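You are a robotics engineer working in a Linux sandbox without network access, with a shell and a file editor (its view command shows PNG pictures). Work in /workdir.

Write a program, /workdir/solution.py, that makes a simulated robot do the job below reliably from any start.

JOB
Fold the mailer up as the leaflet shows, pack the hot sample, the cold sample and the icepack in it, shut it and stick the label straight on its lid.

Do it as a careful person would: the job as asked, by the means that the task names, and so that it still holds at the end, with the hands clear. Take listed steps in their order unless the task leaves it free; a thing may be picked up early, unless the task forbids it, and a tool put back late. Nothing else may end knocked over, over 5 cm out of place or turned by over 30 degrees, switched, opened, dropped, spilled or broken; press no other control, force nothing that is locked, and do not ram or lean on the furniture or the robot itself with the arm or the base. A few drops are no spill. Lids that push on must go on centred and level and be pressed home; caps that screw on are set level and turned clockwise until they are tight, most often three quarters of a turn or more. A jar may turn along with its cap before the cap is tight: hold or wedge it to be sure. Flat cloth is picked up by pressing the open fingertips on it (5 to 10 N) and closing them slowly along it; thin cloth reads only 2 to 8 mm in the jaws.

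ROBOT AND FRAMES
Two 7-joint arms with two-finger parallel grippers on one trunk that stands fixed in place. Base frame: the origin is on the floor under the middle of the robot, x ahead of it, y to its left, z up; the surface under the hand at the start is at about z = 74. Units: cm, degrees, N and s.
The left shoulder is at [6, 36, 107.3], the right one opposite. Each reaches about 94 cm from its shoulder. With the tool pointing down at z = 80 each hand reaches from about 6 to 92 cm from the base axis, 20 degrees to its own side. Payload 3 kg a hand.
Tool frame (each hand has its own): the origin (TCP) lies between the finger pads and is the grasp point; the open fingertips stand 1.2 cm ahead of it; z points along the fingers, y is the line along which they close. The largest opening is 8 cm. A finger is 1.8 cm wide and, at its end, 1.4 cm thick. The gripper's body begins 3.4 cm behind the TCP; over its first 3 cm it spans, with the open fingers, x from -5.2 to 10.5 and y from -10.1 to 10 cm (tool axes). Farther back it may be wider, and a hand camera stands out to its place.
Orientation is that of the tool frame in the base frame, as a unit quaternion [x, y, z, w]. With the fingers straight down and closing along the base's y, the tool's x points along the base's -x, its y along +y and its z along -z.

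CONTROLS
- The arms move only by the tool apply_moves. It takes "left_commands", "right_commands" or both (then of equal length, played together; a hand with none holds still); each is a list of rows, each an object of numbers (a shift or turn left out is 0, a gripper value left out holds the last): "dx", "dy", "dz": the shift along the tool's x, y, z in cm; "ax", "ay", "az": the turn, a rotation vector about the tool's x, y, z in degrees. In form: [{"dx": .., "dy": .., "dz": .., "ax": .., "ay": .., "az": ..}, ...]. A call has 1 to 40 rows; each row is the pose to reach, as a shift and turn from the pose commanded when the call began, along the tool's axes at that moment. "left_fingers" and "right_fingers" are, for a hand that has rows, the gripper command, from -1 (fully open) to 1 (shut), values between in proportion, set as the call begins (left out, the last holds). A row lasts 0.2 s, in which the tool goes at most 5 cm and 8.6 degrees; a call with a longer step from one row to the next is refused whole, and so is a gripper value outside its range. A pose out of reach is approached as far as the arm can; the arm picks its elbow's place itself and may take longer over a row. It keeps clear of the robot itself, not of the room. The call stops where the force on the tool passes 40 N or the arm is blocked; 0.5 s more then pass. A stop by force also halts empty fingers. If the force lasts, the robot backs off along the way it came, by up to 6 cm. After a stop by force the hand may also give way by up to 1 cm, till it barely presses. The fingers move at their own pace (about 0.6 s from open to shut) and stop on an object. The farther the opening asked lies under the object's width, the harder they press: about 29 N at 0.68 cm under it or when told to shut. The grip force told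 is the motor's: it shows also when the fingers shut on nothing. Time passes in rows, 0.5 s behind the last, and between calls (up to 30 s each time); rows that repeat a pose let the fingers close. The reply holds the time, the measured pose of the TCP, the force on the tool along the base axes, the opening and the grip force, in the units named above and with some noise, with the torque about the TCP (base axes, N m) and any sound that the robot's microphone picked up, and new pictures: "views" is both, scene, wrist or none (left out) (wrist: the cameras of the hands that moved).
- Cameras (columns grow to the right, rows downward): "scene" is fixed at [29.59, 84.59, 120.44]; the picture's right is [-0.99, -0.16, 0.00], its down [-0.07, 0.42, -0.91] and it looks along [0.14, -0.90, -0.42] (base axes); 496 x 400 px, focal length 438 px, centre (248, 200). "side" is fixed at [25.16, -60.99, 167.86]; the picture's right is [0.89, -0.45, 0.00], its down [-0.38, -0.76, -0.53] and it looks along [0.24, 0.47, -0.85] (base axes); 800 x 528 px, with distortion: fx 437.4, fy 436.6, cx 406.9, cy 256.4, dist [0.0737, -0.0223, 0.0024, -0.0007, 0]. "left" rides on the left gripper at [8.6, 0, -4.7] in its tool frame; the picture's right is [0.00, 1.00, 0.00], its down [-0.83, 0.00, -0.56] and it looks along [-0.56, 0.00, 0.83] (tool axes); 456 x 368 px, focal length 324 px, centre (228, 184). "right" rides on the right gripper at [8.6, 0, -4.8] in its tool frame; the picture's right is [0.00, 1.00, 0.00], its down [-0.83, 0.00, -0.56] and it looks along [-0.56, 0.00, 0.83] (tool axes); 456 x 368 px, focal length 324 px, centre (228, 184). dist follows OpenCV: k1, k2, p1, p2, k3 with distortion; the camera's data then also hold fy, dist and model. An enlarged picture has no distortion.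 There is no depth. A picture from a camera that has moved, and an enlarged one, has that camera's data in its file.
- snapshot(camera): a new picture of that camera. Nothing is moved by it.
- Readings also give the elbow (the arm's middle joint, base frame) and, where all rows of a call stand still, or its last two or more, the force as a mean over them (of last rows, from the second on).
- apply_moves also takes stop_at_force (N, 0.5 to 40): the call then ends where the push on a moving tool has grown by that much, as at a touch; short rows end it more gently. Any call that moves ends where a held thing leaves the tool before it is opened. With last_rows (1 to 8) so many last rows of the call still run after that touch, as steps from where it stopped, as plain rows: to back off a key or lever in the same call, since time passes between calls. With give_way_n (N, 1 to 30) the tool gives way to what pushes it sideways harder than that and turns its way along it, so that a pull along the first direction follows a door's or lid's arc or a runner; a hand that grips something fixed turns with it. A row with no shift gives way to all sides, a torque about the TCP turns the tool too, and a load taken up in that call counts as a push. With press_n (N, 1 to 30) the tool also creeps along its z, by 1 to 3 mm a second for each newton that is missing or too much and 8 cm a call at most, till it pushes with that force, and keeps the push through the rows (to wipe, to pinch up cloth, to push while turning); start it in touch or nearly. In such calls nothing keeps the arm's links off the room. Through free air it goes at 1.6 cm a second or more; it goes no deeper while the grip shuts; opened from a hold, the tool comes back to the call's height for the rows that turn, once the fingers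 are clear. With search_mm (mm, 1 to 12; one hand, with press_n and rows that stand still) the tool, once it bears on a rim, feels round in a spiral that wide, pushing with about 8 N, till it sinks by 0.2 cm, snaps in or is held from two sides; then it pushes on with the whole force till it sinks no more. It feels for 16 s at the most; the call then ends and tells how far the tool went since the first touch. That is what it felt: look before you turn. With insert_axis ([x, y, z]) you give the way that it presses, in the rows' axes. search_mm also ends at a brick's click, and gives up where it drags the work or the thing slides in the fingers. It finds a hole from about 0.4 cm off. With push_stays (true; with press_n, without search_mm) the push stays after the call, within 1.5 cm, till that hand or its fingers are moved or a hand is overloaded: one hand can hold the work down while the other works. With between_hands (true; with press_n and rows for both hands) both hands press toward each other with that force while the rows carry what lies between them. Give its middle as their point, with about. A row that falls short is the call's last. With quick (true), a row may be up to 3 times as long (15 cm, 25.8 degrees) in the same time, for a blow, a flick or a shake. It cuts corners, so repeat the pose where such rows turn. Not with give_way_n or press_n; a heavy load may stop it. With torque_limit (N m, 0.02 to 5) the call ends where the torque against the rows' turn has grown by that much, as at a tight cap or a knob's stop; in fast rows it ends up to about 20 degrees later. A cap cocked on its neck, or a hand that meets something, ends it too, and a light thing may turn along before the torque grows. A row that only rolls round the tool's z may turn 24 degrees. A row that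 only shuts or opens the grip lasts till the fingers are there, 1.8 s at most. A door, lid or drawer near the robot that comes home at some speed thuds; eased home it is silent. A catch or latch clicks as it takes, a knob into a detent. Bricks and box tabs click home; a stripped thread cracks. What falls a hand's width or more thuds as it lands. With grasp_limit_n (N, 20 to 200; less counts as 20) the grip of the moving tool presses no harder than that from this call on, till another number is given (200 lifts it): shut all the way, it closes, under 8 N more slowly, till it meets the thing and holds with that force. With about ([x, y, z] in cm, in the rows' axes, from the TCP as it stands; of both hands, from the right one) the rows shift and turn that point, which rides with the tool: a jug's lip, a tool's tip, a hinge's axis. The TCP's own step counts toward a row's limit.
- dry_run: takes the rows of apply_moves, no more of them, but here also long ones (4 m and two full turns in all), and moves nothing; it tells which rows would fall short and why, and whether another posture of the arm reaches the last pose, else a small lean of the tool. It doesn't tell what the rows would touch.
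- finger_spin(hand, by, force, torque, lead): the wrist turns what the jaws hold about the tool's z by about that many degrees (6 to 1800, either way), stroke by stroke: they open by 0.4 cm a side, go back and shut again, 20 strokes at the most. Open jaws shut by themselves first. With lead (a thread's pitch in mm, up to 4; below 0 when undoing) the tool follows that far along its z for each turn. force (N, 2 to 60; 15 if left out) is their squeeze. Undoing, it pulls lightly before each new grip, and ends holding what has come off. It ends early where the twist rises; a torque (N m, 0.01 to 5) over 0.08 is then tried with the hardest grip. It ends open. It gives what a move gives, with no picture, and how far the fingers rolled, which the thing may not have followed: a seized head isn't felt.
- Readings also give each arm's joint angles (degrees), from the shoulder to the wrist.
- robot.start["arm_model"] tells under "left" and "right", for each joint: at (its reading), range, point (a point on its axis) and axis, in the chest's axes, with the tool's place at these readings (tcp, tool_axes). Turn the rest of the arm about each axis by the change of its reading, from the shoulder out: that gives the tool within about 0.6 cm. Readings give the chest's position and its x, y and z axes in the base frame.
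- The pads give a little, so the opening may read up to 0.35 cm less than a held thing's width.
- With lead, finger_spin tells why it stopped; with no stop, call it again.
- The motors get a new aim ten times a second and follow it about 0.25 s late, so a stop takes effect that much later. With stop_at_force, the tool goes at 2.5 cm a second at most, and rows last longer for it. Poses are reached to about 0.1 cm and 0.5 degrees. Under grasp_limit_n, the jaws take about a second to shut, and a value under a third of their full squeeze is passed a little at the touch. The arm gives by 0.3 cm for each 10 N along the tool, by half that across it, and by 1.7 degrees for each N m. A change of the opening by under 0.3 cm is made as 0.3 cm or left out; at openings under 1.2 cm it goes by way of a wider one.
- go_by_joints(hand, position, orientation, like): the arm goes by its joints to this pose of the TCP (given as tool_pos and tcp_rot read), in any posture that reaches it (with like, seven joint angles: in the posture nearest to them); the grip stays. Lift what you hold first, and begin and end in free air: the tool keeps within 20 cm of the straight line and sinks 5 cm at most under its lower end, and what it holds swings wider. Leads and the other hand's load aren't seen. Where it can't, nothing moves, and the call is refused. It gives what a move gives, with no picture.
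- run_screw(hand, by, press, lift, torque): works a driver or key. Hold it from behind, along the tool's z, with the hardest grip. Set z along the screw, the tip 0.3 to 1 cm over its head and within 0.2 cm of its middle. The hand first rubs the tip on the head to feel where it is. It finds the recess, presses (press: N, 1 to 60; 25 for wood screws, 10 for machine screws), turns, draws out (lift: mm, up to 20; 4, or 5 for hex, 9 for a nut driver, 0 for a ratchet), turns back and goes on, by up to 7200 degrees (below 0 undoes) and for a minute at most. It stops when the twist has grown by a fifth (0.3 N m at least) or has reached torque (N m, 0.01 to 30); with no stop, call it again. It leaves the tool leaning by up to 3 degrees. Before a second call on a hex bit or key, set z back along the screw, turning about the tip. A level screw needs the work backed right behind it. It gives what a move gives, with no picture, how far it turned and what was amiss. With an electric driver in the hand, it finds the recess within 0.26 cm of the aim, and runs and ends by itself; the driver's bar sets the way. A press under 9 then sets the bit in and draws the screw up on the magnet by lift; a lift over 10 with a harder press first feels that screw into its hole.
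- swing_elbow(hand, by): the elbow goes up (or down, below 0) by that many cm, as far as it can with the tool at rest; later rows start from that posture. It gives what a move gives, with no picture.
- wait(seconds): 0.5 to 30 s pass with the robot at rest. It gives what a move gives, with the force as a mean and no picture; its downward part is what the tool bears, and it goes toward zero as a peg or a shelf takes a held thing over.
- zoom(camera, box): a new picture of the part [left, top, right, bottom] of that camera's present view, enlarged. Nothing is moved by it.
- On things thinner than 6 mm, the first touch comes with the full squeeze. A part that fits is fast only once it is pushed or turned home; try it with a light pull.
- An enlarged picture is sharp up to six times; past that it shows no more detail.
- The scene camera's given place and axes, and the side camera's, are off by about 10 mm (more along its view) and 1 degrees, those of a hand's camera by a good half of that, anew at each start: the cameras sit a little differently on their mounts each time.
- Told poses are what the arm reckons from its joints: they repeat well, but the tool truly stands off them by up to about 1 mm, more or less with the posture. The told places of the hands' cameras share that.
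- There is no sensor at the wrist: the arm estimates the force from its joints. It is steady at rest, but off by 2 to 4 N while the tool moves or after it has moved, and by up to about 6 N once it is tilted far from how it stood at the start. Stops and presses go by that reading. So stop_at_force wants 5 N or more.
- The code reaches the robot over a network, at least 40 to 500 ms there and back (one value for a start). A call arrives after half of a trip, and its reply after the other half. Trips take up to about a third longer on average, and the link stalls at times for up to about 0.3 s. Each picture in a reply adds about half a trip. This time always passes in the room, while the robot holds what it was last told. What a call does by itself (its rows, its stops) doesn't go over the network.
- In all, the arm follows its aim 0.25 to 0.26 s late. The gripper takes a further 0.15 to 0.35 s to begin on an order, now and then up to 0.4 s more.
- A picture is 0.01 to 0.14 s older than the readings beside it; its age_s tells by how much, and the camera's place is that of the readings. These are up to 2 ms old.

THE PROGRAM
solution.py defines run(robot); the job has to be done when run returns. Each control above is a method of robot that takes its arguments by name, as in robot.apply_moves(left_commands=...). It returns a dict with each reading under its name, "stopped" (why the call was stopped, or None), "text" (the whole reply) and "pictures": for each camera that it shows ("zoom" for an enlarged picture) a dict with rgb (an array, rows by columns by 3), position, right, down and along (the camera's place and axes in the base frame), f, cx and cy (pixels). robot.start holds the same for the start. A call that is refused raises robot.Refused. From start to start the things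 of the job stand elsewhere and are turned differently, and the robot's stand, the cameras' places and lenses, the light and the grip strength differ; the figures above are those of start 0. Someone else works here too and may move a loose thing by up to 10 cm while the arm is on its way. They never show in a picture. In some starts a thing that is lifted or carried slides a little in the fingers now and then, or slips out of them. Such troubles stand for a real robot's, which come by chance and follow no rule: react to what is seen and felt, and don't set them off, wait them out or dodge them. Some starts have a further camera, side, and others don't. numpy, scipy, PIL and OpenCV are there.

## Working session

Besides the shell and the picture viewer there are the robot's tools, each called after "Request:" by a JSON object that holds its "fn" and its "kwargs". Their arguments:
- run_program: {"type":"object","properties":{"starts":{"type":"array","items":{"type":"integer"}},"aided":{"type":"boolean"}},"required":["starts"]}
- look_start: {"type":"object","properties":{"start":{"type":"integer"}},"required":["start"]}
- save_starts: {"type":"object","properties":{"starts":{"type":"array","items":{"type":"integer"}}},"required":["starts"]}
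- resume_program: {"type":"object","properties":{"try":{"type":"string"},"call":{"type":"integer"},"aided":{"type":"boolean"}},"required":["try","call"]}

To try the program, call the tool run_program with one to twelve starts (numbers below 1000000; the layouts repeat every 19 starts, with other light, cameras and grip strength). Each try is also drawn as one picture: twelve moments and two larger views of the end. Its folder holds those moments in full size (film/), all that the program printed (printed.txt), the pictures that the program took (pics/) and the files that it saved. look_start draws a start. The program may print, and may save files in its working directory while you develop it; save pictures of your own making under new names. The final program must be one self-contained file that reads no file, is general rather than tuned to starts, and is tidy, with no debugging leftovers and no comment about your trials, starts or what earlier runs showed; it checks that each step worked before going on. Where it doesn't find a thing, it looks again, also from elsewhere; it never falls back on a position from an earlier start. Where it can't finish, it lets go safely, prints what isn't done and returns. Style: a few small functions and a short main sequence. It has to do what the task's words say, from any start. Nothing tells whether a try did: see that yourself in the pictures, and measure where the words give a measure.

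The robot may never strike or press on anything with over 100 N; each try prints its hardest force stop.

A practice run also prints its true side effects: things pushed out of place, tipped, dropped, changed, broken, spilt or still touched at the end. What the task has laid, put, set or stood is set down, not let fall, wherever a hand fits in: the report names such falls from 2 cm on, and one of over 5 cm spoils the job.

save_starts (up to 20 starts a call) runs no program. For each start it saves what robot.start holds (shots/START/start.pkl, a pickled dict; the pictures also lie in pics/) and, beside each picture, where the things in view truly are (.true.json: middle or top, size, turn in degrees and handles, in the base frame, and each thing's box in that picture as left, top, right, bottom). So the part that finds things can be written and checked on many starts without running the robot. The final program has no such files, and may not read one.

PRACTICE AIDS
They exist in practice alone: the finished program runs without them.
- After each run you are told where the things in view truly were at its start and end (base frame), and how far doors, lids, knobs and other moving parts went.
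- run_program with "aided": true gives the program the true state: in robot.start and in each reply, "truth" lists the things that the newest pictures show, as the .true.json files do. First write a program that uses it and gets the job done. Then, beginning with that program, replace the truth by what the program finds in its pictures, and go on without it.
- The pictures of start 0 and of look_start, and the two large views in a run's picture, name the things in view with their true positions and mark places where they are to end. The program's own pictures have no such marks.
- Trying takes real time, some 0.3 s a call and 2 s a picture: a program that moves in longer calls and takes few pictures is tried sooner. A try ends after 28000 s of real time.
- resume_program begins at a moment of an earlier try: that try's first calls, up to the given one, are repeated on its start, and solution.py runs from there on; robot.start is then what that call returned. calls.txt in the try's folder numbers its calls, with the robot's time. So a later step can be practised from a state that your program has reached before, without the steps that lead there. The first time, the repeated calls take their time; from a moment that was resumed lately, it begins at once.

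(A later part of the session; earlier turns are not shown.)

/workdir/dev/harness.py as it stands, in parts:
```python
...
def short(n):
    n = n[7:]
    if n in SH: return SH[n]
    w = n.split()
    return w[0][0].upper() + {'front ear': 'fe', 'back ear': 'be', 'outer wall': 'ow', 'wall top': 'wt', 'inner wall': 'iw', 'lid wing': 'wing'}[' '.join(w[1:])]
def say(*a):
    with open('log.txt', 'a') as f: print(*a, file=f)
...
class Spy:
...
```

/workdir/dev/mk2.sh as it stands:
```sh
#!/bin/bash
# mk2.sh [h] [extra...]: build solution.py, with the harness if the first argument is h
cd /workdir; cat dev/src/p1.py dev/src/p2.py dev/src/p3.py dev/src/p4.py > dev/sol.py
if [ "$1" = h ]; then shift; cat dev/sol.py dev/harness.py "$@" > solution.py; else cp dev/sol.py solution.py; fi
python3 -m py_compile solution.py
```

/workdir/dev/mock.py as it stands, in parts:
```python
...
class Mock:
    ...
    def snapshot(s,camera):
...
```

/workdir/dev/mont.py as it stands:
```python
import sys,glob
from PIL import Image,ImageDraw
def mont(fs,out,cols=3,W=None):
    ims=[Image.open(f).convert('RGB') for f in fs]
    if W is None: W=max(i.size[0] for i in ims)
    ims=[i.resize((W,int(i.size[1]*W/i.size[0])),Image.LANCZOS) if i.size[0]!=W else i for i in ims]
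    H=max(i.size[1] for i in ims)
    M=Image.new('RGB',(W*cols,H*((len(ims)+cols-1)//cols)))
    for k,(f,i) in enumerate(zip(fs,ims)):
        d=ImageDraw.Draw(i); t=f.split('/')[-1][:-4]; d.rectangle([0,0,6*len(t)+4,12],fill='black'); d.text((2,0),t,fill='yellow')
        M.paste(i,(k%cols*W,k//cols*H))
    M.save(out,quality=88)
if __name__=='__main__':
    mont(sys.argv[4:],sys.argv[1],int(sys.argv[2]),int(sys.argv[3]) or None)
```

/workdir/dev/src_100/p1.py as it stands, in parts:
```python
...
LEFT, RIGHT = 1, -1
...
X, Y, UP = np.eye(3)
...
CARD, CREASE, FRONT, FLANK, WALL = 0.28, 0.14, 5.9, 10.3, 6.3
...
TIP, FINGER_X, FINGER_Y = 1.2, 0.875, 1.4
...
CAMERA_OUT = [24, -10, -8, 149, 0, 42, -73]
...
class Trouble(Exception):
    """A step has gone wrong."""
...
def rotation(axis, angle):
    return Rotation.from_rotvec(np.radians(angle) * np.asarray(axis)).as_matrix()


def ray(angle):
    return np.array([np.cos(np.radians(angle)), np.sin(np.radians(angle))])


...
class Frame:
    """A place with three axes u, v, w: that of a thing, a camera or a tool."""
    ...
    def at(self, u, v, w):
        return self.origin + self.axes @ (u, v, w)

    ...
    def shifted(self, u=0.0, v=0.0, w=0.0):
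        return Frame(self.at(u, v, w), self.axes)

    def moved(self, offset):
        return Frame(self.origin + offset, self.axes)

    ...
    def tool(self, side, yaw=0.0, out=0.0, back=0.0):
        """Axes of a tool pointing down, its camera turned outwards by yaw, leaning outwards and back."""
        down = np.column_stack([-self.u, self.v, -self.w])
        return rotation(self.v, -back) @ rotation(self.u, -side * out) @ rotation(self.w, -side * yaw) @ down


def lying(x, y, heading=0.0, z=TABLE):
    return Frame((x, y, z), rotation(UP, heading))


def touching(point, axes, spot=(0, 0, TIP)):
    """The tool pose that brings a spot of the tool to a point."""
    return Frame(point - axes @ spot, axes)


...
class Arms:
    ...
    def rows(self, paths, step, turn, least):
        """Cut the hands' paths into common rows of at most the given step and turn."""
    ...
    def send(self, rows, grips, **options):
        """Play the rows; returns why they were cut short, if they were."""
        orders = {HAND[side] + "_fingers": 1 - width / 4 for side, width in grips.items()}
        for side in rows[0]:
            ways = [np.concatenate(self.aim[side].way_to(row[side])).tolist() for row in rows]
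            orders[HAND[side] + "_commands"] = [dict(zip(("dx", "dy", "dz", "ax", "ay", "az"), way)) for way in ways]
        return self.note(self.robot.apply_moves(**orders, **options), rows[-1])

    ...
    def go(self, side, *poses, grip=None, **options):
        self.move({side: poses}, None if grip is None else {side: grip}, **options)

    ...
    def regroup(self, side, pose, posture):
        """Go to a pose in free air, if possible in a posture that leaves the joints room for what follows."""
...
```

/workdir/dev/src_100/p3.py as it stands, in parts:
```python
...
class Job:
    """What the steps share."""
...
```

View /tmp/m.jpg

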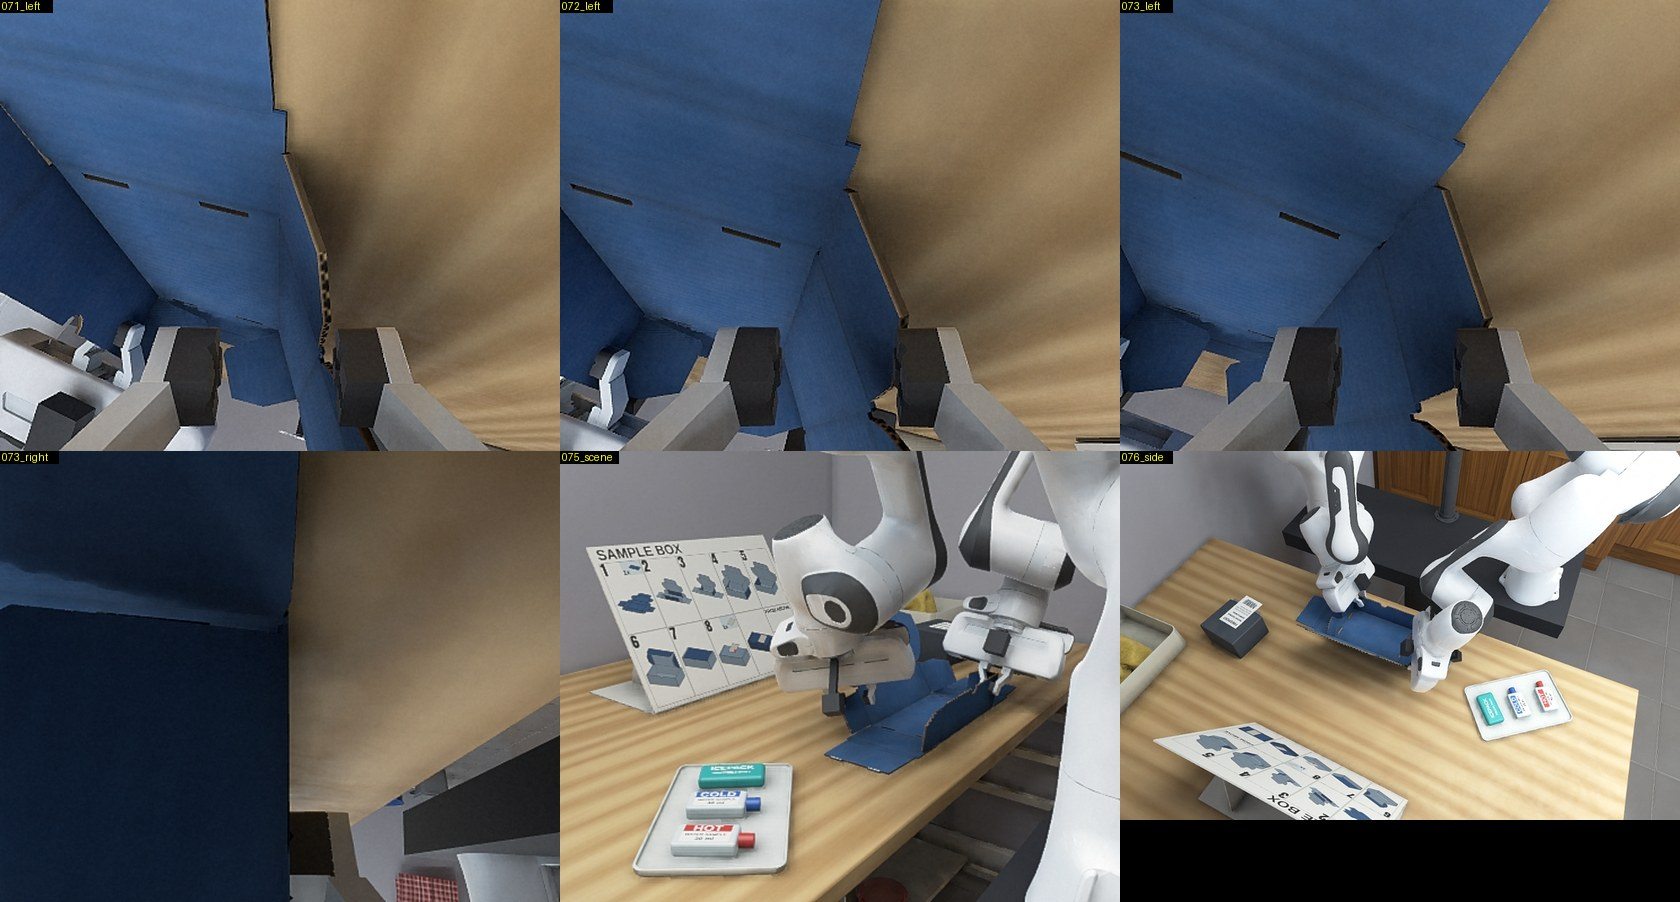

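```bash
cd /workdir; for s in 1 3 4 5 8 10 11 13 14 15 17 18; do echo "== $s"; grep -E "fold_back_ear" runs/100_start$s/log.txt | grep -E ":70[89]" | sed -E 's/ t=[0-9.]+//; s/fold_back_ear://; s/ fold_[a-z]+_ears:[0-9]+//; s/\(the readings.*//' | cut -c1-230; done; cat runs/100_start10/printed.txt | tail
```

```text
== 1
  40 708 L F[-4, 0, 14] o0.27/21 R* F[2, -4, -1] o3.0/0 q[18, 20, -8, 135, 47, 46, -115] e-31 F=82 box[0.1 0.1 0.1] 0.0 tilt0  
  41 709 L F[-3, 2, 15] o0.27/21 R* F[0, -1, 0] o3.0/1 q[32, 24, 0, 140, 1, 17, 30] e-25 B=61 F=82 Rbe=160 box[0.2 0.1 0.1] 0.0 tilt0  
  59 708 L* F[0, 0, 0] o2.96/0 q[18, 24, 7, 129, 48, 39, -103] e29 R F[-1, -2, 13] o0.3/21 F=83 Rbe=81 Rfe=83 box[0.1 0.  0.1] 0.0 tilt0  
  60 709 L* F[-2, 1, 0] o2.96/0 q[59, 33, -15, 123, 18, 26, 30] e17 R F[-1, -3, 14] o0.3/21 B=61 F=83 Lbe=160 Rbe=81 Rfe=83 box[0.1 0.  0.1] 0.0 tilt0  
== 3
  37 708 L F[0, 1, 4] o0.29/21 R* F[0, -2, -1] o2.99/0 q[19, 21, -2, 132, 48, 44, -109] e-30 F=83 box[0.  0.4 0.1] 0.0 tilt0  
  38 709 L F[2, 2, 3] o0.29/21 R* F[-2, -2, 1] o3.01/0 q[47, 28, -8, 132, 11, 21, 30] e-21 B=58 F=83 Rbe=154 box[0.1 0.5 0.1] 1.0 tilt0  
  56 708 L* F[0, 2, -1] o2.97/0 q[20, 21, -2, 133, 48, 43, -110] e30 R F[1, -1, 7] o0.29/21 F=83 Rbe=80 Rfe=82 box[0.1 0.4 0.1] 0.0 tilt0  
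  57 709 L* F[0, 0, 1] o2.97/0 q[47, 27, -8, 133, 11, 21, 29] e21 R F[1, -3, 7] o0.29/21 B=60 F=83 Lbe=160 Rbe=80 Rfe=82 box[0.2 0.3 0.1] 0.0 tilt0  
== 4
  48 708 L F[-2, 2, 12] o0.28/24 R* F[4, 0, -1] o3.01/0 q[19, 23, 5, 130, 48, 40, -104] e-29 F=83 box[0.  0.5 0.1] 0.0 tilt0  
  49 709 L F[-1, 2, 11] o0.28/24 R* F[0, -1, 1] o3.01/0 q[57, 32, -14, 125, 17, 25, 30] e-17 B=58 F=83 Rbe=156 box[0.  0.6 0.1] 0.0 tilt0  
  67 708 L* F[-3, 1, 0] o2.97/0 q[17, 21, 0, 133, 47, 43, -109] e31 R F[-1, -1, 13] o0.28/24 F=83 Rbe=81 Rfe=82 box[0.1 0.5 0.1] 0.0 tilt0  
  68 709 L* F[-2, 2, 0] o2.97/0 q[47, 27, -9, 133, 11, 21, 28] e21 R F[0, 0, 12] o0.28/24 B=62 F=83 Lbe=163 Rbe=81 Rfe=82 box[0.1 0.5 0.1] 0.0 tilt0  
== 5
  37 708 L F[1, 0, 5] o0.26/27 R* F[1, 0, 2] o3.0/0 q[16, 20, -2, 134, 47, 44, -111] e-31 F=83 box[0.  0.5 0.1] 0.0 tilt0  
  38 709 L F[1, 1, 7] o0.26/27 R* F[-2, 0, 1] o3.0/0 q[41, 26, -5, 136, 7, 19, 29] e-23 B=57 F=83 Rbe=154 box[0.2 0.6 0.1] 1.0 tilt0  
  56 708 L* F[-1, 1, 2] o2.97/0 q[18, 21, 2, 132, 48, 42, -107] e30 R F[-2, 1, 12] o0.3/26 F=83 Rbe=78 Rfe=81 box[0.1 0.5 0.1] 0.0 tilt0  
  57 709 L* F[-2, 3, 1] o2.97/0 q[51, 29, -11, 130, 13, 22, 30] e19 R F[-1, -1, 11] o0.3/27 B=59 F=83 Lbe=162 Rbe=78 Rfe=81 box[0.1 0.5 0.1] 0.0 tilt0  
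== 8
  37 708 L F[0, -1, 0] o0.27/21 R* F[-1, 0, 1] o3.0/0 q[25, 21, -7, 132, 51, 44, -110] e-29 F=82 box[0.1 0.3 0.3] 0.0 tilt1  
  38 709 L F[-1, -1, -2] o0.27/20 R* F[-4, 0, -1] o3.0/0 q[48, 28, -8, 132, 11, 21, 30] e-21 B=58 F=82 Rbe=155 box[0.1 0.4 0.2] 1.0 tilt1  
  56 708 L* F[-1, 0, -2] o2.98/0 q[15, 21, 2, 133, 47, 42, -109] e31 R F[-1, 0, 9] o0.29/21 F=83 Rbe=78 Rfe=81 box[0.1 0.3 0.1] 0.0 tilt0  
  57 709 L* F[-1, 0, 0] o2.98/0 q[47, 27, -9, 133, 12, 21, 28] e21 R F[0, -1, 7] o0.29/21 B=58 F=83 Lbe=160 Rbe=78 Rfe=80 box[0.1 0.3 0.1] -1.0 tilt0  
== 10
  37 708 L F[0, 0, 2] o0.26/43 R* F[0, -2, 2] o2.99/0 q[16, 21, 3, 132, 47, 41, -107] e-30 F=83 box[0.  0.4 0.2] 0.0 tilt1  
  38 709 L F[1, 1, 1] o0.26/43 R* F[-1, -1, 3] o2.99/0 q[51, 29, -10, 130, 14, 22, 29] e-20 B=56 F=83 Rbe=154 box[0.1 0.6 0.2] 1.0 tilt1  
  56 708 L* F[0, 1, 2] o2.96/0 q[19, 21, -2, 133, 48, 43, -110] e30 R F[0, -2, 9] o0.29/43 F=83 Rbe=78 Rfe=80 box[0.2 0.4 0.1] 0.0 tilt0  
  57 709 L* F[1, 0, 3] o2.96/0 q[-35, 34, 51, 142, 5, 15, -70] e43 R F[0, -2, 4] o0.29/43 F=84 Rbe=78 Rfe=80 box[-0.2 -0.1  0.2] 0.0 tilt0  !!['stopped in row 7 (left hand): the force on the tool passed its limit at 41 N 
  58 709 L* F[2, 2, 3] o2.96/1 q[-33, 33, 50, 146, 1, 8, -55] e43 R* F[2, -2, 2] o0.29/43 q[64, 17, -17, 148, 118, 23, -158] e-22 F=84 Rbe=78 Rfe=80 box[-0.1  0.   0.2] 0.0 tilt0  !!['stopped in row 3 (left hand): the force on the
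== 11
  37 708 L F[-2, 1, 0] o0.27/38 R* F[0, 0, -1] o3.0/0 q[18, 21, -1, 133, 48, 43, -110] e-30 F=83 box[0.1 0.2 0.2] 0.0 tilt0  
  38 709 L F[0, 2, 1] o0.27/39 R* F[0, 1, 3] o3.0/1 q[47, 27, -8, 133, 11, 20, 29] e-21 B=58 F=83 Rbe=154 box[0.2 0.3 0.2] 1.0 tilt0  
  56 708 L* F[-1, 2, -2] o2.96/0 q[18, 21, -1, 133, 48, 43, -110] e30 R F[-2, 1, 11] o0.27/38 F=83 Rbe=78 Rfe=82 box[0.1 0.2 0.1] 0.0 tilt0  
  57 709 L* F[-2, 1, -1] o2.96/0 q[47, 27, -8, 133, 11, 21, 29] e21 R F[-2, 0, 10] o0.27/38 B=59 F=83 Lbe=159 Rbe=78 Rfe=82 box[0.1 0.1 0.1] -1.0 tilt0  
== 13
  38 708 L F[0, 0, 3] o0.28/28 R* F[-1, -1, 1] o2.99/0 q[16, 21, 1, 133, 47, 43, -110] e-31 F=83 box[0.2 0.2 0.2] 0.0 tilt0  
  39 709 L F[1, 1, 2] o0.28/28 R* F[-2, -1, 1] o3.01/0 q[46, 27, -8, 133, 10, 20, 30] e-21 B=59 F=83 Rbe=154 box[0.3 0.3 0.2] 1.0 tilt0  
  57 708 L* F[-3, 2, -1] o2.97/0 q[20, 21, -3, 133, 49, 44, -110] e30 R F[-2, -1, 10] o0.3/28 F=83 Rbe=78 Rfe=81 box[0.  0.1 0.1] 0.0 tilt0  
  58 709 L* F[-3, 3, 0] o2.97/0 q[47, 27, -9, 133, 11, 20, 29] e21 R F[-2, -1, 10] o0.3/28 B=58 F=83 Lbe=160 Rbe=78 Rfe=81 box[0.1 0.1 0.1] 0.0 tilt0  
== 14
  37 708 L F[-1, -1, 4] o0.25/36 R* F[0, -1, 1] o3.0/0 q[17, 19, -9, 135, 46, 47, -116] e-32 F=83 box[0.1 0.3 0.1] 0.0 tilt0  
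  38 709 L F[0, -1, 2] o0.25/36 R* F[-1, -1, 1] o3.02/0 q[30, 23, -1, 141, 1, 16, 29] e-26 B=58 F=83 Rbe=153 box[0.2 0.5 0.2] 1.0 tilt0  
  56 708 L* F[0, 0, -1] o2.97/0 q[33, 24, -8, 128, 54, 43, -106] e26 R F[-2, 2, 9] o0.28/36 F=83 Rbe=79 Rfe=82 box[0.  0.4 0.1] 0.0 tilt0  
  57 709 L* F[-1, 1, 1] o2.97/0 q[59, 33, -15, 123, 18, 26, 31] e17 R F[-2, 1, 8] o0.28/37 B=59 F=83 Lbe=162 Rbe=79 Rfe=82 box[0.1 0.3 0.1] 0.0 tilt0  
== 15
  37 708 L F[0, 1, 2] o0.26/28 R* F[-2, -1, 0] o3.01/0 q[20, 22, 0, 132, 49, 42, -108] e-29 F=82 box[0.1 0.2 0.2] 0.0 tilt1  
  38 709 L F[0, 2, 2] o0.26/28 R* F[0, 0, -2] o3.01/0 q[52, 29, -11, 130, 14, 22, 29] e-19 B=57 F=82 Rbe=153 box[0.1 0.3 0.2] 1.0 tilt1  
  56 708 L* F[2, 2, 1] o2.98/0 q[18, 21, -1, 133, 48, 43, -110] e30 R F[-1, 0, 6] o0.29/28 F=83 Rbe=78 Rfe=81 box[0.  0.2 0.1] 0.0 tilt0  
  57 709 L* F[-2, 1, 1] o2.98/0 q[47, 27, -8, 133, 11, 20, 29] e21 R F[-1, -2, 6] o0.29/28 B=58 F=83 Lbe=160 Rbe=78 Rfe=81 box[0.1 0.1 0.1] -1.0 tilt0  
== 17
  37 708 L F[-1, -1, 8] o0.25/43 R* F[-1, -1, -2] o3.0/0 q[18, 21, 0, 133, 48, 43, -110] e-30 F=83 box[0.1 0.3 0.2] 0.0 tilt0  
  38 709 L F[2, 0, 5] o0.25/43 R* F[0, -1, 1] o3.0/0 q[46, 27, -8, 133, 11, 20, 29] e-21 B=58 F=83 Rbe=155 box[0.2 0.4 0.2] 1.0 tilt0  
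  56 708 L* F[0, 2, 2] o2.95/0 q[18, 21, 0, 133, 48, 43, -109] e30 R F[-3, 1, 8] o0.28/43 F=83 Rbe=79 Rfe=81 box[0.1 0.3 0.2] 0.0 tilt0  
  57 709 L* F[-1, 1, 4] o2.95/1 q[47, 27, -9, 133, 11, 21, 29] e21 R F[-4, 1, 8] o0.28/43 B=59 F=83 Lbe=158 Rbe=79 Rfe=81 box[0.2 0.2 0.1] -1.0 tilt0  
== 18
  37 708 L F[1, 0, 1] o0.27/39 R* F[2, -3, 1] o3.0/0 q[19, 21, -2, 133, 48, 43, -110] e-30 F=83 box[0.  0.3 0.2] 0.0 tilt0  
  38 709 L F[2, 0, 0] o0.27/40 R* F[2, -1, 0] o3.0/0 q[47, 27, -9, 133, 11, 21, 29] e-21 B=57 F=83 Rbe=156 box[0.1 0.4 0.2] 0.0 tilt0  
  56 708 L* F[0, 2, 1] o2.95/0 q[20, 21, -3, 133, 48, 44, -110] e30 R F[0, -2, 10] o0.28/39 F=83 Rbe=83 Rfe=81 box[0.1 0.3 0.1] 0.0 tilt0  
  57 709 L* F[0, 1, 0] o2.95/0 q[47, 27, -8, 133, 11, 20, 29] e21 R F[0, -4, 11] o0.28/39 B=60 F=83 Lbe=160 Rbe=83 Rfe=81 box[0.1 0.3 0.1] 0.0 tilt0  
FAILED fold in the left ears Trouble('stopped in row 3 (left hand): the force on the tool passed its limit at 45 N (the readings are from after the stop); the commanded pose is no
```

View /workdir/runs/100_start10/pics/075_scene.png

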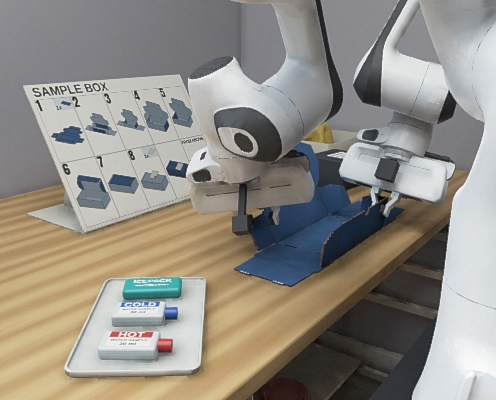

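```bash
cd /workdir; cat > dev/x2.py <<'EOF'

LAST = 4
def fold_back_ear(arms, box, side):
    up_wall, off_wall = ray(64), ray(154)
    def sweep(angle, gap=0.0):
        (cos, sin), early = ray(angle), np.interp(angle, [25, 80], [1, 0])
        u = FRONT + 4.1 * sin * off_wall[0] + 2.8 * up_wall[0] + gap
        axes = rotation(box.v, 15 * early) @ box.tool(side, max(90 - angle, 0)) @ rotation(Y, -27 * early)
        return touching(box.at(u, side * (9.98 + 4.1 * cos), 2.6 + 0.5 * early), axes, (0, FINGER_Y * side, TIP))
    start = sweep(0, 1.3)
    arms.regroup(side, Frame(box.at(7, 24 * side, 18), box.tool(side, 90)), CAMERA_OUT)
    arms.go(side, start.shifted(w=-5).moved(3 * side * box.v + 3 * UP), start.shifted(w=-4), grip=3)
    for p in [start, *map(sweep, np.linspace(7.5, 146, 19)[:8])]:
        arms.go(side, p, step=1.5)
        for c in ('scene', 'side'):
            T = {t['name']: t for t in arms.robot.snapshot(camera=c).get('truth') or []}
            say('      ', c, ' '.join(f"{short(n)}={t['now']:.1f}" for n, t in sorted(T.items()) if 'now' in t and n.startswith('mailer ')))
    raise Trouble('end')
EOF
dev/mk2.sh h dev/x2.py
```

```text
(no output)
```

Request:
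{"fn": "resume_program", "kwargs": {"try": "100_start10", "call": 42, "aided": true}}

```text
start 10: the program ran to its end; ended at 108 s after 16 calls; force stops 2, the hardest at 40 N; side effects: none; picture: runs/101_start10/film.png
truly, at the start (base frame, cm): mailer middle [45.0, 6.6, 74.1], turned -126.0 degrees; hot sample middle [41.6, 49.1, 75.2], turned -145.0 degrees; mailer inside top [45.3, 6.4, 74.3], turned -126.0 degrees; cold sample middle [46.2, 43.2, 75.2], turned -142.0 degrees; icepack middle [50.9, 37.4, 75.2], turned -139.0 degrees; label middle [54.8, -34.1, 81.5], turned -98.0 degrees; mailer back wall middle [52.3, 1.3, 74.1], turned to -0.0 degrees (shut 90.0, open 0.0); mailer lid middle [59.5, -3.9, 74.1], turned to -0.0 degrees (shut 90.0, open 0.0); mailer right lid wing middle [52.8, -13.3, 74.1], turned to 0.0 degrees (shut 90.0, open 0.0); mailer right back ear middle [44.8, -8.8, 74.1], turned to 0.0 degrees (shut 90.0, open 0.0); mailer tuck flap middle [66.4, -8.9, 74.1], turned to -0.0 degrees (shut 90.0, open 0.0); mailer right outer wall middle [37.1, -4.3, 74.1], turned to -0.0 degrees (shut 90.0, open 0.0); mailer left lid wing middle [66.4, 5.4, 74.1], turned to 0.0 degrees (shut 90.0, open 0.0); sample tray middle [46.2, 43.2, 74.4], turned -142.0 degrees; mailer left back ear middle [59.6, 11.6, 74.1], turned to 0.0 degrees (shut 90.0, open 0.0); mailer right wall top middle [35.0, -7.1, 74.1], turned to 0.0 degrees (shut 90.0, open 0.0)
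truly, at the end (base frame, cm): mailer middle [43.7, 0.4, 74.1], turned -87.0 degrees; hot sample middle [41.6, 49.1, 75.2], turned -145.0 degrees; mailer inside top [44.1, 0.4, 74.3], turned -87.0 degrees; cold sample middle [46.2, 43.2, 75.2], turned -142.0 degrees; icepack middle [50.9, 37.4, 75.2], turned -139.0 degrees; label middle [54.8, -34.1, 81.5], turned -98.0 degrees; mailer right front ear middle [38.1, -10.5, 78.1], turned to 76.2 degrees (shut 90.0, open 0.0); mailer front wall middle [35.7, 0.1, 76.4], turned to 46.0 degrees (shut 90.0, open 0.0); mailer right outer wall middle [44.3, -13.1, 74.2], turned to 0.1 degrees (shut 90.0, open 0.0); mailer right back ear middle [49.3, -9.9, 78.0], turned to 78.1 degrees (shut 90.0, open 0.0); mailer right wall top middle [44.5, -16.5, 74.2], turned to -0.0 degrees (shut 90.0, open 0.0); mailer left lid wing middle [54.9, 12.5, 84.8], turned to 0.1 degrees (shut 90.0, open 0.0); mailer right inner wall middle [44.6, -20.0, 74.2], turned to -0.0 degrees (shut 90.0, open 0.0); mailer right lid wing middle [55.9, -10.6, 84.8], turned to -0.0 degrees (shut 90.0, open 0.0); mailer back wall middle [51.1, 0.7, 76.9], turned to 61.5 degrees (shut 90.0, open 0.0); mailer left inner wall middle [42.8, 20.8, 74.2], turned to -0.0 degrees (shut 90.0, open 0.0)
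truly, parts that move: mailer back wall turns from 90 (shut) to 0 (open) degrees: -0 at the start, -0 to 138.1 on the way, 61.5 at the end; mailer lid turns from 90 (shut) to 0 (open) degrees: -0 at the start, -0 to 4.8 on the way, 0.1 at the end; mailer right lid wing turns from 90 (shut) to 0 (open) degrees: 0 at the start, 0 to 0.5 on the way, -0 at the end; mailer right back ear turns from 90 (shut) to 0 (open) degrees: 0 at the start, 0 to 153.6 on the way, 78.1 at the end; mailer tuck flap turns from 90 (shut) to 0 (open) degrees: -0 at the start, -0 to 2.7 on the way, -0 at the end; mailer right outer wall turns from 90 (shut) to 0 (open) degrees: -0 at the start, -0 to 0.2 on the way, 0.1 at the end; mailer left lid wing turns from 90 (shut) to 0 (open) degrees: 0 at the start, 0 to 0.1 on the way, 0.1 at the end; mailer left back ear turns from 90 (shut) to 0 (open) degrees: 0 at the start, -0.2 to 0 on the way, 0 at the end
FAILED fold in the left ears Trouble('stopped in row 1 (right hand): the force on the tool passed its limit at 40 N (the readings are from after the stop); the commanded pose is n
```

```bash
cd /workdir; tail -22 runs/101_start10/log.txt | sed -E 's/\(the readings.*//' | cut -c1-330; ls runs/101_start10/pics | grep png
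```

```text
resumed 3 /workdir/runs/100_start10/steps.pkl
  2 t=86.3 make_room:669 fold_left_ears:734 L* F[-2, 0, 1] o0.26/43 q[45, 18, -4, 152, -27, 6, -22] e24 R F[2, 0, 0] o0.0/33 B=59 F=81 Rfe=80 box[-0.1 -1.6  0.4] 0.0 tilt2  
  3 t=87.3 make_room:670 fold_left_ears:734 L* F[-1, 0, 2] o0.26/43 q[46, 19, -5, 152, -28, 5, -22] e24 R F[2, 0, 0] o0.0/34 B=59 F=83 Rfe=80 box[ 0.  -1.6  0.2] 0.0 tilt1  
  4 t=90.2 regroup:225 fold_left_ears:736 L F[-1, 0, 2] o0.26/43 R* F[2, 0, 0] o0.0/34 q[34, -14, -9, 160, -4, 34, -62] e-37 B=59 F=83 Rfe=80 box[0.  0.4 0.2] 0.0 tilt1  
  5 t=92.0 take_hold:675 hand_over:687 L F[-1, -1, 2] o0.26/43 R* F[1, 1, 1] o2.49/0 q[62, 8, -16, 153, 111, 19, -153] e-26 B=59 F=83 Rbe=78 Rfe=80 box[0.  0.4 0.2] 0.0 tilt1  
  6 t=93.0 take_hold:676 hand_over:687 L F[-1, 0, 2] o0.26/43 R* F[0, -1, 3] o2.49/0 q[62, 14, -15, 149, 116, 21, -156] e-23 B=59 F=83 Rbe=78 Rfe=80 box[0.  0.4 0.2] 0.0 tilt1  
  7 t=94.6 take_hold:677 hand_over:687 L F[-1, 0, 2] o0.26/43 R* F[-1, -3, 2] o2.49/0 q[65, 18, -17, 147, 118, 23, -157] e-22 B=59 F=83 Rbe=78 Rfe=80 box[0.  0.4 0.2] 0.0 tilt1  
  8 t=96.6 pinch:218 take_hold:678 L F[1, 0, 2] o0.26/43 R* F[-1, -3, 1] o0.29/43 q[65, 18, -18, 147, 120, 23, -159] e-22 B=59 F=83 Rbe=78 Rfe=80 box[0.  0.4 0.2] 0.0 tilt1  
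  9 t=98.8 let_go:682 hand_over:688 L* F[0, 0, 0] o2.46/0 q[41, 10, 1, 155, -22, 12, -26] e27 R F[0, -2, 3] o0.26/43 B=59 F=82 Rbe=78 Rfe=80 box[0.1 0.4 0.2] 0.0 tilt1  
  10 t=100.7 park:693 fold_left_ears:738 L* F[0, -1, -1] o2.46/0 q[26, -11, -11, 158, -8, 27, -68] e36 R F[0, -2, 4] o0.26/43 B=59 F=82 Rbe=78 Rfe=80 box[0.2 0.4 0.3] 0.0 tilt1  
  11 t=101.8 fold_left_ears:739 L F[0, -1, 0] o2.46/0 R* F[2, -1, 3] o0.29/43 q[65, 18, -18, 147, 120, 23, -160] e-21 B=60 F=83 Rbe=78 Rfe=80 box[0.1 0.4 0.2] 0.0 tilt0  !!['stopped in row 2 (right hand): the force on the tool passed its limit at 40 N 
  12 t=102.7 fold_left_ears:739 L* F[-1, -1, 1] o2.46/0 q[26, -11, -10, 158, -8, 27, -68] e36 R* F[1, -2, 2] o0.29/43 q[65, 18, -18, 147, 121, 23, -160] e-21 B=60 F=83 Rbe=78 Rfe=80 box[0.1 0.3 0.2] 0.0 tilt0  !!['stopped in row 1 (right hand): the force on the tool passed its limit at 40 N 
FAILED fold in the left ears Trouble('stopped in row 1 (right hand): the force on the tool passed its limit at 40 N 
STEP 3 fold in the left ears call=12 t=102.7 box[0.1 0.3 0.2] 0.0 tilt0 B=60 F=83 Rbe=78 Rfe=80 (np.float64(28.75), np.float64(42.0), np.float64(0.0))
  15 t=105.4 withdraw:241 L* F[0, 0, 1] o3.97/0 q[25, -16, -10, 158, -8, 33, -68] e38 R F[0, -1, 1] o0.29/43 B=60 F=83 Rbe=78 Rfe=80 box[0.1 0.4 0.2] 0.0 tilt0  
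  16 t=108.3 withdraw:241 L F[0, 0, 1] o3.97/0 R* F[0, 0, 0] o1.77/0 q[64, -2, -16, 157, 95, 14, -136] e-31 B=62 F=46 Rbe=78 Rfe=76 box[1.7 0.4 0.1] 3.0 tilt0  
056_side.png
065_right.png
071_scene.png
072_side.png
```

```bash
cd /workdir; cat > dev/x2.py <<'EOF'

def run(robot):
    spy = Spy(robot); job = spy.job = Job(spy); arms = job.arms; box = job.box = lying(42, 0); side = LEFT
    up_wall, off_wall = ray(64), ray(154)
    def sweep(angle, gap=0.0):
        (cos, sin), early = ray(angle), np.interp(angle, [25, 80], [1, 0])
        u = FRONT + 4.1 * sin * off_wall[0] + 2.8 * up_wall[0] + gap
        axes = rotation(box.v, 15 * early) @ box.tool(side, max(90 - angle, 0)) @ rotation(Y, -27 * early)
        return touching(box.at(u, side * (9.98 + 4.1 * cos), 2.6 + 0.5 * early), axes, (0, FINGER_Y * side, TIP))
    start = sweep(0, 1.3)
    for p in [start, *map(sweep, np.linspace(7.5, 146, 19)[:8])]:
        arms.send(arms.rows({side: [p]}, 1.5, 8.3, 1), {}, views='both')
        T = {t['name']: t for t in arms.reading.get('truth') or []}
        say('      ', ' '.join(f"{short(n)}={t['now']:.1f}" for n, t in sorted(T.items()) if 'now' in t and n.startswith('mailer ')))
EOF
dev/mk2.sh h dev/x2.py; sed -n 54,60p runs/100_start10/calls.txt | cut -c1-200
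```

```text
54 101.5 s apply_moves
55 102.6 s go_by_joints
56 104.4 s apply_moves
57 108.0 s apply_moves
58 109.5 s apply_moves
59 109.8 s snapshot
60 109.9 s snapshot
```

Request:
{"fn": "resume_program", "kwargs": {"try": "100_start10", "call": 56, "aided": true}}

```text
start 10: the program ran to its end; ended at 115 s after 9 calls; force stops 3, the hardest at 41 N; side effects: sample box front is still touched; picture: runs/102_start10/film.png
truly, at the start (base frame, cm): mailer middle [45.0, 6.6, 74.1], turned -126.0 degrees; hot sample middle [41.6, 49.1, 75.2], turned -145.0 degrees; mailer inside top [45.3, 6.4, 74.3], turned -126.0 degrees; cold sample middle [46.2, 43.2, 75.2], turned -142.0 degrees; icepack middle [50.9, 37.4, 75.2], turned -139.0 degrees; label middle [54.8, -34.1, 81.5], turned -98.0 degrees; mailer back wall middle [52.3, 1.3, 74.1], turned to -0.0 degrees (shut 90.0, open 0.0); mailer lid middle [59.5, -3.9, 74.1], turned to -0.0 degrees (shut 90.0, open 0.0); mailer right lid wing middle [52.8, -13.3, 74.1], turned to 0.0 degrees (shut 90.0, open 0.0); mailer right back ear middle [44.8, -8.8, 74.1], turned to 0.0 degrees (shut 90.0, open 0.0); mailer tuck flap middle [66.4, -8.9, 74.1], turned to -0.0 degrees (shut 90.0, open 0.0); mailer right outer wall middle [37.1, -4.3, 74.1], turned to -0.0 degrees (shut 90.0, open 0.0); mailer left lid wing middle [66.4, 5.4, 74.1], turned to 0.0 degrees (shut 90.0, open 0.0); sample tray middle [46.2, 43.2, 74.4], turned -142.0 degrees; mailer left back ear middle [59.6, 11.6, 74.1], turned to 0.0 degrees (shut 90.0, open 0.0); mailer right wall top middle [35.0, -7.1, 74.1], turned to 0.0 degrees (shut 90.0, open 0.0)
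truly, at the end (base frame, cm): mailer middle [41.6, -0.3, 74.3], turned -89.0 degrees; hot sample middle [41.6, 49.1, 75.2], turned -145.0 degrees; mailer inside top [42.0, -0.3, 74.4], turned -89.0 degrees; cold sample middle [46.2, 43.2, 75.2], turned -142.0 degrees; icepack middle [50.9, 37.4, 75.2], turned -139.0 degrees; label middle [54.8, -34.1, 81.5], turned -98.0 degrees; mailer left back ear middle [48.7, 12.4, 76.8], turned to -1.1 degrees (shut 90.0, open 0.0); mailer right front ear middle [38.1, -10.8, 77.7], turned to 80.2 degrees (shut 90.0, open 0.0); mailer left outer wall middle [41.4, 13.2, 74.3], turned to 0.7 degrees (shut 90.0, open 0.0); mailer front wall middle [35.4, -0.4, 77.5], turned to 82.6 degrees (shut 90.0, open 0.0); mailer left wall top middle [41.4, 16.7, 74.3], turned to -0.0 degrees (shut 90.0, open 0.0); mailer left front ear middle [35.2, 12.2, 77.4], turned to 0.0 degrees (shut 90.0, open 0.0); mailer left lid wing middle [52.7, 11.4, 85.0], turned to 0.1 degrees (shut 90.0, open 0.0); mailer right outer wall middle [41.8, -13.8, 74.3], turned to 0.1 degrees (shut 90.0, open 0.0); mailer left inner wall middle [41.4, 20.1, 74.4], turned to -0.0 degrees (shut 90.0, open 0.0); mailer back wall middle [48.9, -0.2, 77.0], turned to 64.9 degrees (shut 90.0, open 0.0)
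truly, parts that move: mailer back wall turns from 90 (shut) to 0 (open) degrees: -0 at the start, -0 to 64.9 on the way, 64.9 at the end; mailer lid turns from 90 (shut) to 0 (open) degrees: -0 at the start, -0 to -0 on the way, -0 at the end; mailer right lid wing turns from 90 (shut) to 0 (open) degrees: 0 at the start, 0 to 0 on the way, -0 at the end; mailer right back ear turns from 90 (shut) to 0 (open) degrees: 0 at the start, 0 to 78.1 on the way, 78.1 at the end; mailer tuck flap turns from 90 (shut) to 0 (open) degrees: -0 at the start, -0 to -0 on the way, -0 at the end; mailer right outer wall turns from 90 (shut) to 0 (open) degrees: -0 at the start, -0 to 0.1 on the way, 0.1 at the end; mailer left lid wing turns from 90 (shut) to 0 (open) degrees: 0 at the start, 0 to 0.1 on the way, 0.1 at the end; mailer left back ear turns from 90 (shut) to 0 (open) degrees: 0 at the start, -4.2 to 10.4 on the way, -1.1 at the end
```

```bash
cd /workdir; cat runs/102_start10/log.txt | sed -E 's/\(the readings.*//' | cut -c1-260; cd runs/102_start10; ls pics | grep png | tr '\n' ' '; python3 ../../dev/mont.py /tmp/m.jpg 4 456 $(ls pics/*_left.png | tail -9 | head -8)
```

```text
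  1 t=105.7  L* F[13, 11, 15] o3.04/4 q[19, 25, 1, 132, 53, 39, -112] e29 R F[-4, -7, 11] o0.26/43 F=84 Lbe=-4 Rbe=78 Rfe=80 box[-0.1  0.2  0.1] 0.0 tilt0  
       F=84.2 Lbe=-4.2 Liw=-0.0 Lwing=0.1 Low=0.2 Lwt=-0.0 Rbe=78.1 Rfe=80.2 Row=0.1 Rwt=-0.0
  2 t=106.8  L* F[17, 10, 28] o3.1/5 q[20, 21, 2, 137, 58, 33, -109] e29 R F[-6, -9, 10] o0.29/43 F=85 Lbe=5 Rbe=78 Rfe=80 box[-0.3  0.1  0.1] 1.0 tilt0  
       F=84.9 Lbe=4.8 Liw=-0.0 Lwing=0.1 Low=0.2 Lwt=-0.0 Rbe=78.1 Rfe=80.2 Row=0.1 Rwt=-0.0
  3 t=108.0  L* F[2, 1, 3] o2.96/0 q[20, 20, 3, 139, 62, 29, -107] e29 R F[0, 0, 4] o0.29/43 F=84 Rbe=78 Rfe=80 box[-0.2  0.1  0.2] 0.0 tilt0  !!['stopped in row 1 (left hand): the force on the tool passed its limit at 40 N 
       F=83.8 Lbe=-0.2 Liw=-0.0 Lwing=0.1 Low=0.2 Lwt=-0.0 Rbe=78.1 Rfe=80.2 Row=0.1 Rwt=-0.0
  4 t=109.3  L* F[1, 2, 0] o2.96/0 q[23, 19, 4, 141, 66, 23, -100] e28 R F[1, -2, 2] o0.29/43 F=83 Rbe=78 Rfe=80 box[-0.2 -0.1  0.2] 1.0 tilt1  !!['stopped in row 2 (left hand): the force on the tool passed its limit at 41 N 
       F=82.9 Lbe=0.2 Lfe=0.0 Liw=-0.0 Lwing=0.1 Low=0.7 Lwt=-0.0 Rbe=78.1 Rfe=80.2 Row=0.1
  5 t=110.4  L* F[15, 10, 27] o3.1/6 q[26, 20, 4, 142, 66, 17, -90] e27 R F[-1, -4, 4] o0.29/42 F=84 Lbe=5 Rbe=78 Rfe=80 box[-0.5 -0.2  0.3] 1.0 tilt1  
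       F=84.3 Lbe=5.1 Lfe=0.0 Liw=-0.0 Lwing=0.1 Low=1.0 Lwt=-0.0 Rbe=78.1 Rfe=80.2 Row=0.1
  6 t=111.3  L* F[14, 14, 30] o3.13/7 q[32, 20, 2, 143, 62, 11, -76] e26 R F[-2, -4, 3] o0.29/43 F=84 Lbe=10 Rbe=78 Rfe=80 box[-0.5 -0.3  0.3] 1.0 tilt1  
       F=84.5 Lbe=10.4 Lfe=0.0 Liw=-0.0 Lwing=0.1 Low=1.1 Lwt=-0.0 Rbe=78.1 Rfe=80.2 Row=0.1
  7 t=112.4  L* F[0, -1, 0] o2.96/0 q[37, 20, -1, 144, 57, 9, -65] e25 R F[1, -2, 2] o0.29/43 F=83 Rbe=78 Rfe=80 box[-0.4 -0.3  0.3] 1.0 tilt1  !!['stopped in row 1 (left hand): the force on the tool passed its limit at 40 N 
       F=82.8 Lbe=-1.1 Lfe=0.0 Liw=-0.0 Lwing=0.1 Low=0.7 Lwt=-0.0 Rbe=78.1 Rfe=80.2 Row=0.1
  8 t=113.5  L* F[0, 0, 0] o3.25/0 q[48, 22, -10, 143, 47, 10, -43] e22 R F[1, 0, 2] o0.26/43 F=83 Rbe=78 Rfe=80 box[-0.4 -0.3  0.3] 1.0 tilt1  
       F=82.6 Lbe=-1.1 Lfe=0.0 Liw=-0.0 Lwing=0.1 Low=0.7 Lwt=-0.0 Rbe=78.1 Rfe=80.2 Row=0.1
  9 t=114.5  L* F[-1, 0, 0] o3.25/0 q[56, 24, -17, 142, 41, 13, -28] e21 R F[1, -1, 2] o0.26/43 B=65 F=83 Rfe=80 box[-0.4 -0.3  0.3] 1.0 tilt1  
       B=64.9 F=82.6 Lbe=-1.1 Lfe=0.0 Liw=-0.0 Lwing=0.1 Low=0.7 Lwt=-0.0 Rfe=80.2 Row=0.1
074_left.png 075_left.png 075_scene.png 076_left.png 076_scene.png 077_left.png 077_scene.png 078_left.png 078_scene.png 079_left.png 079_scene.png 080_left.png 080_scene.png 081_left.png 081_scene.png 082_left.png 082_scene.png 083_left.png 083_scene.png 
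```

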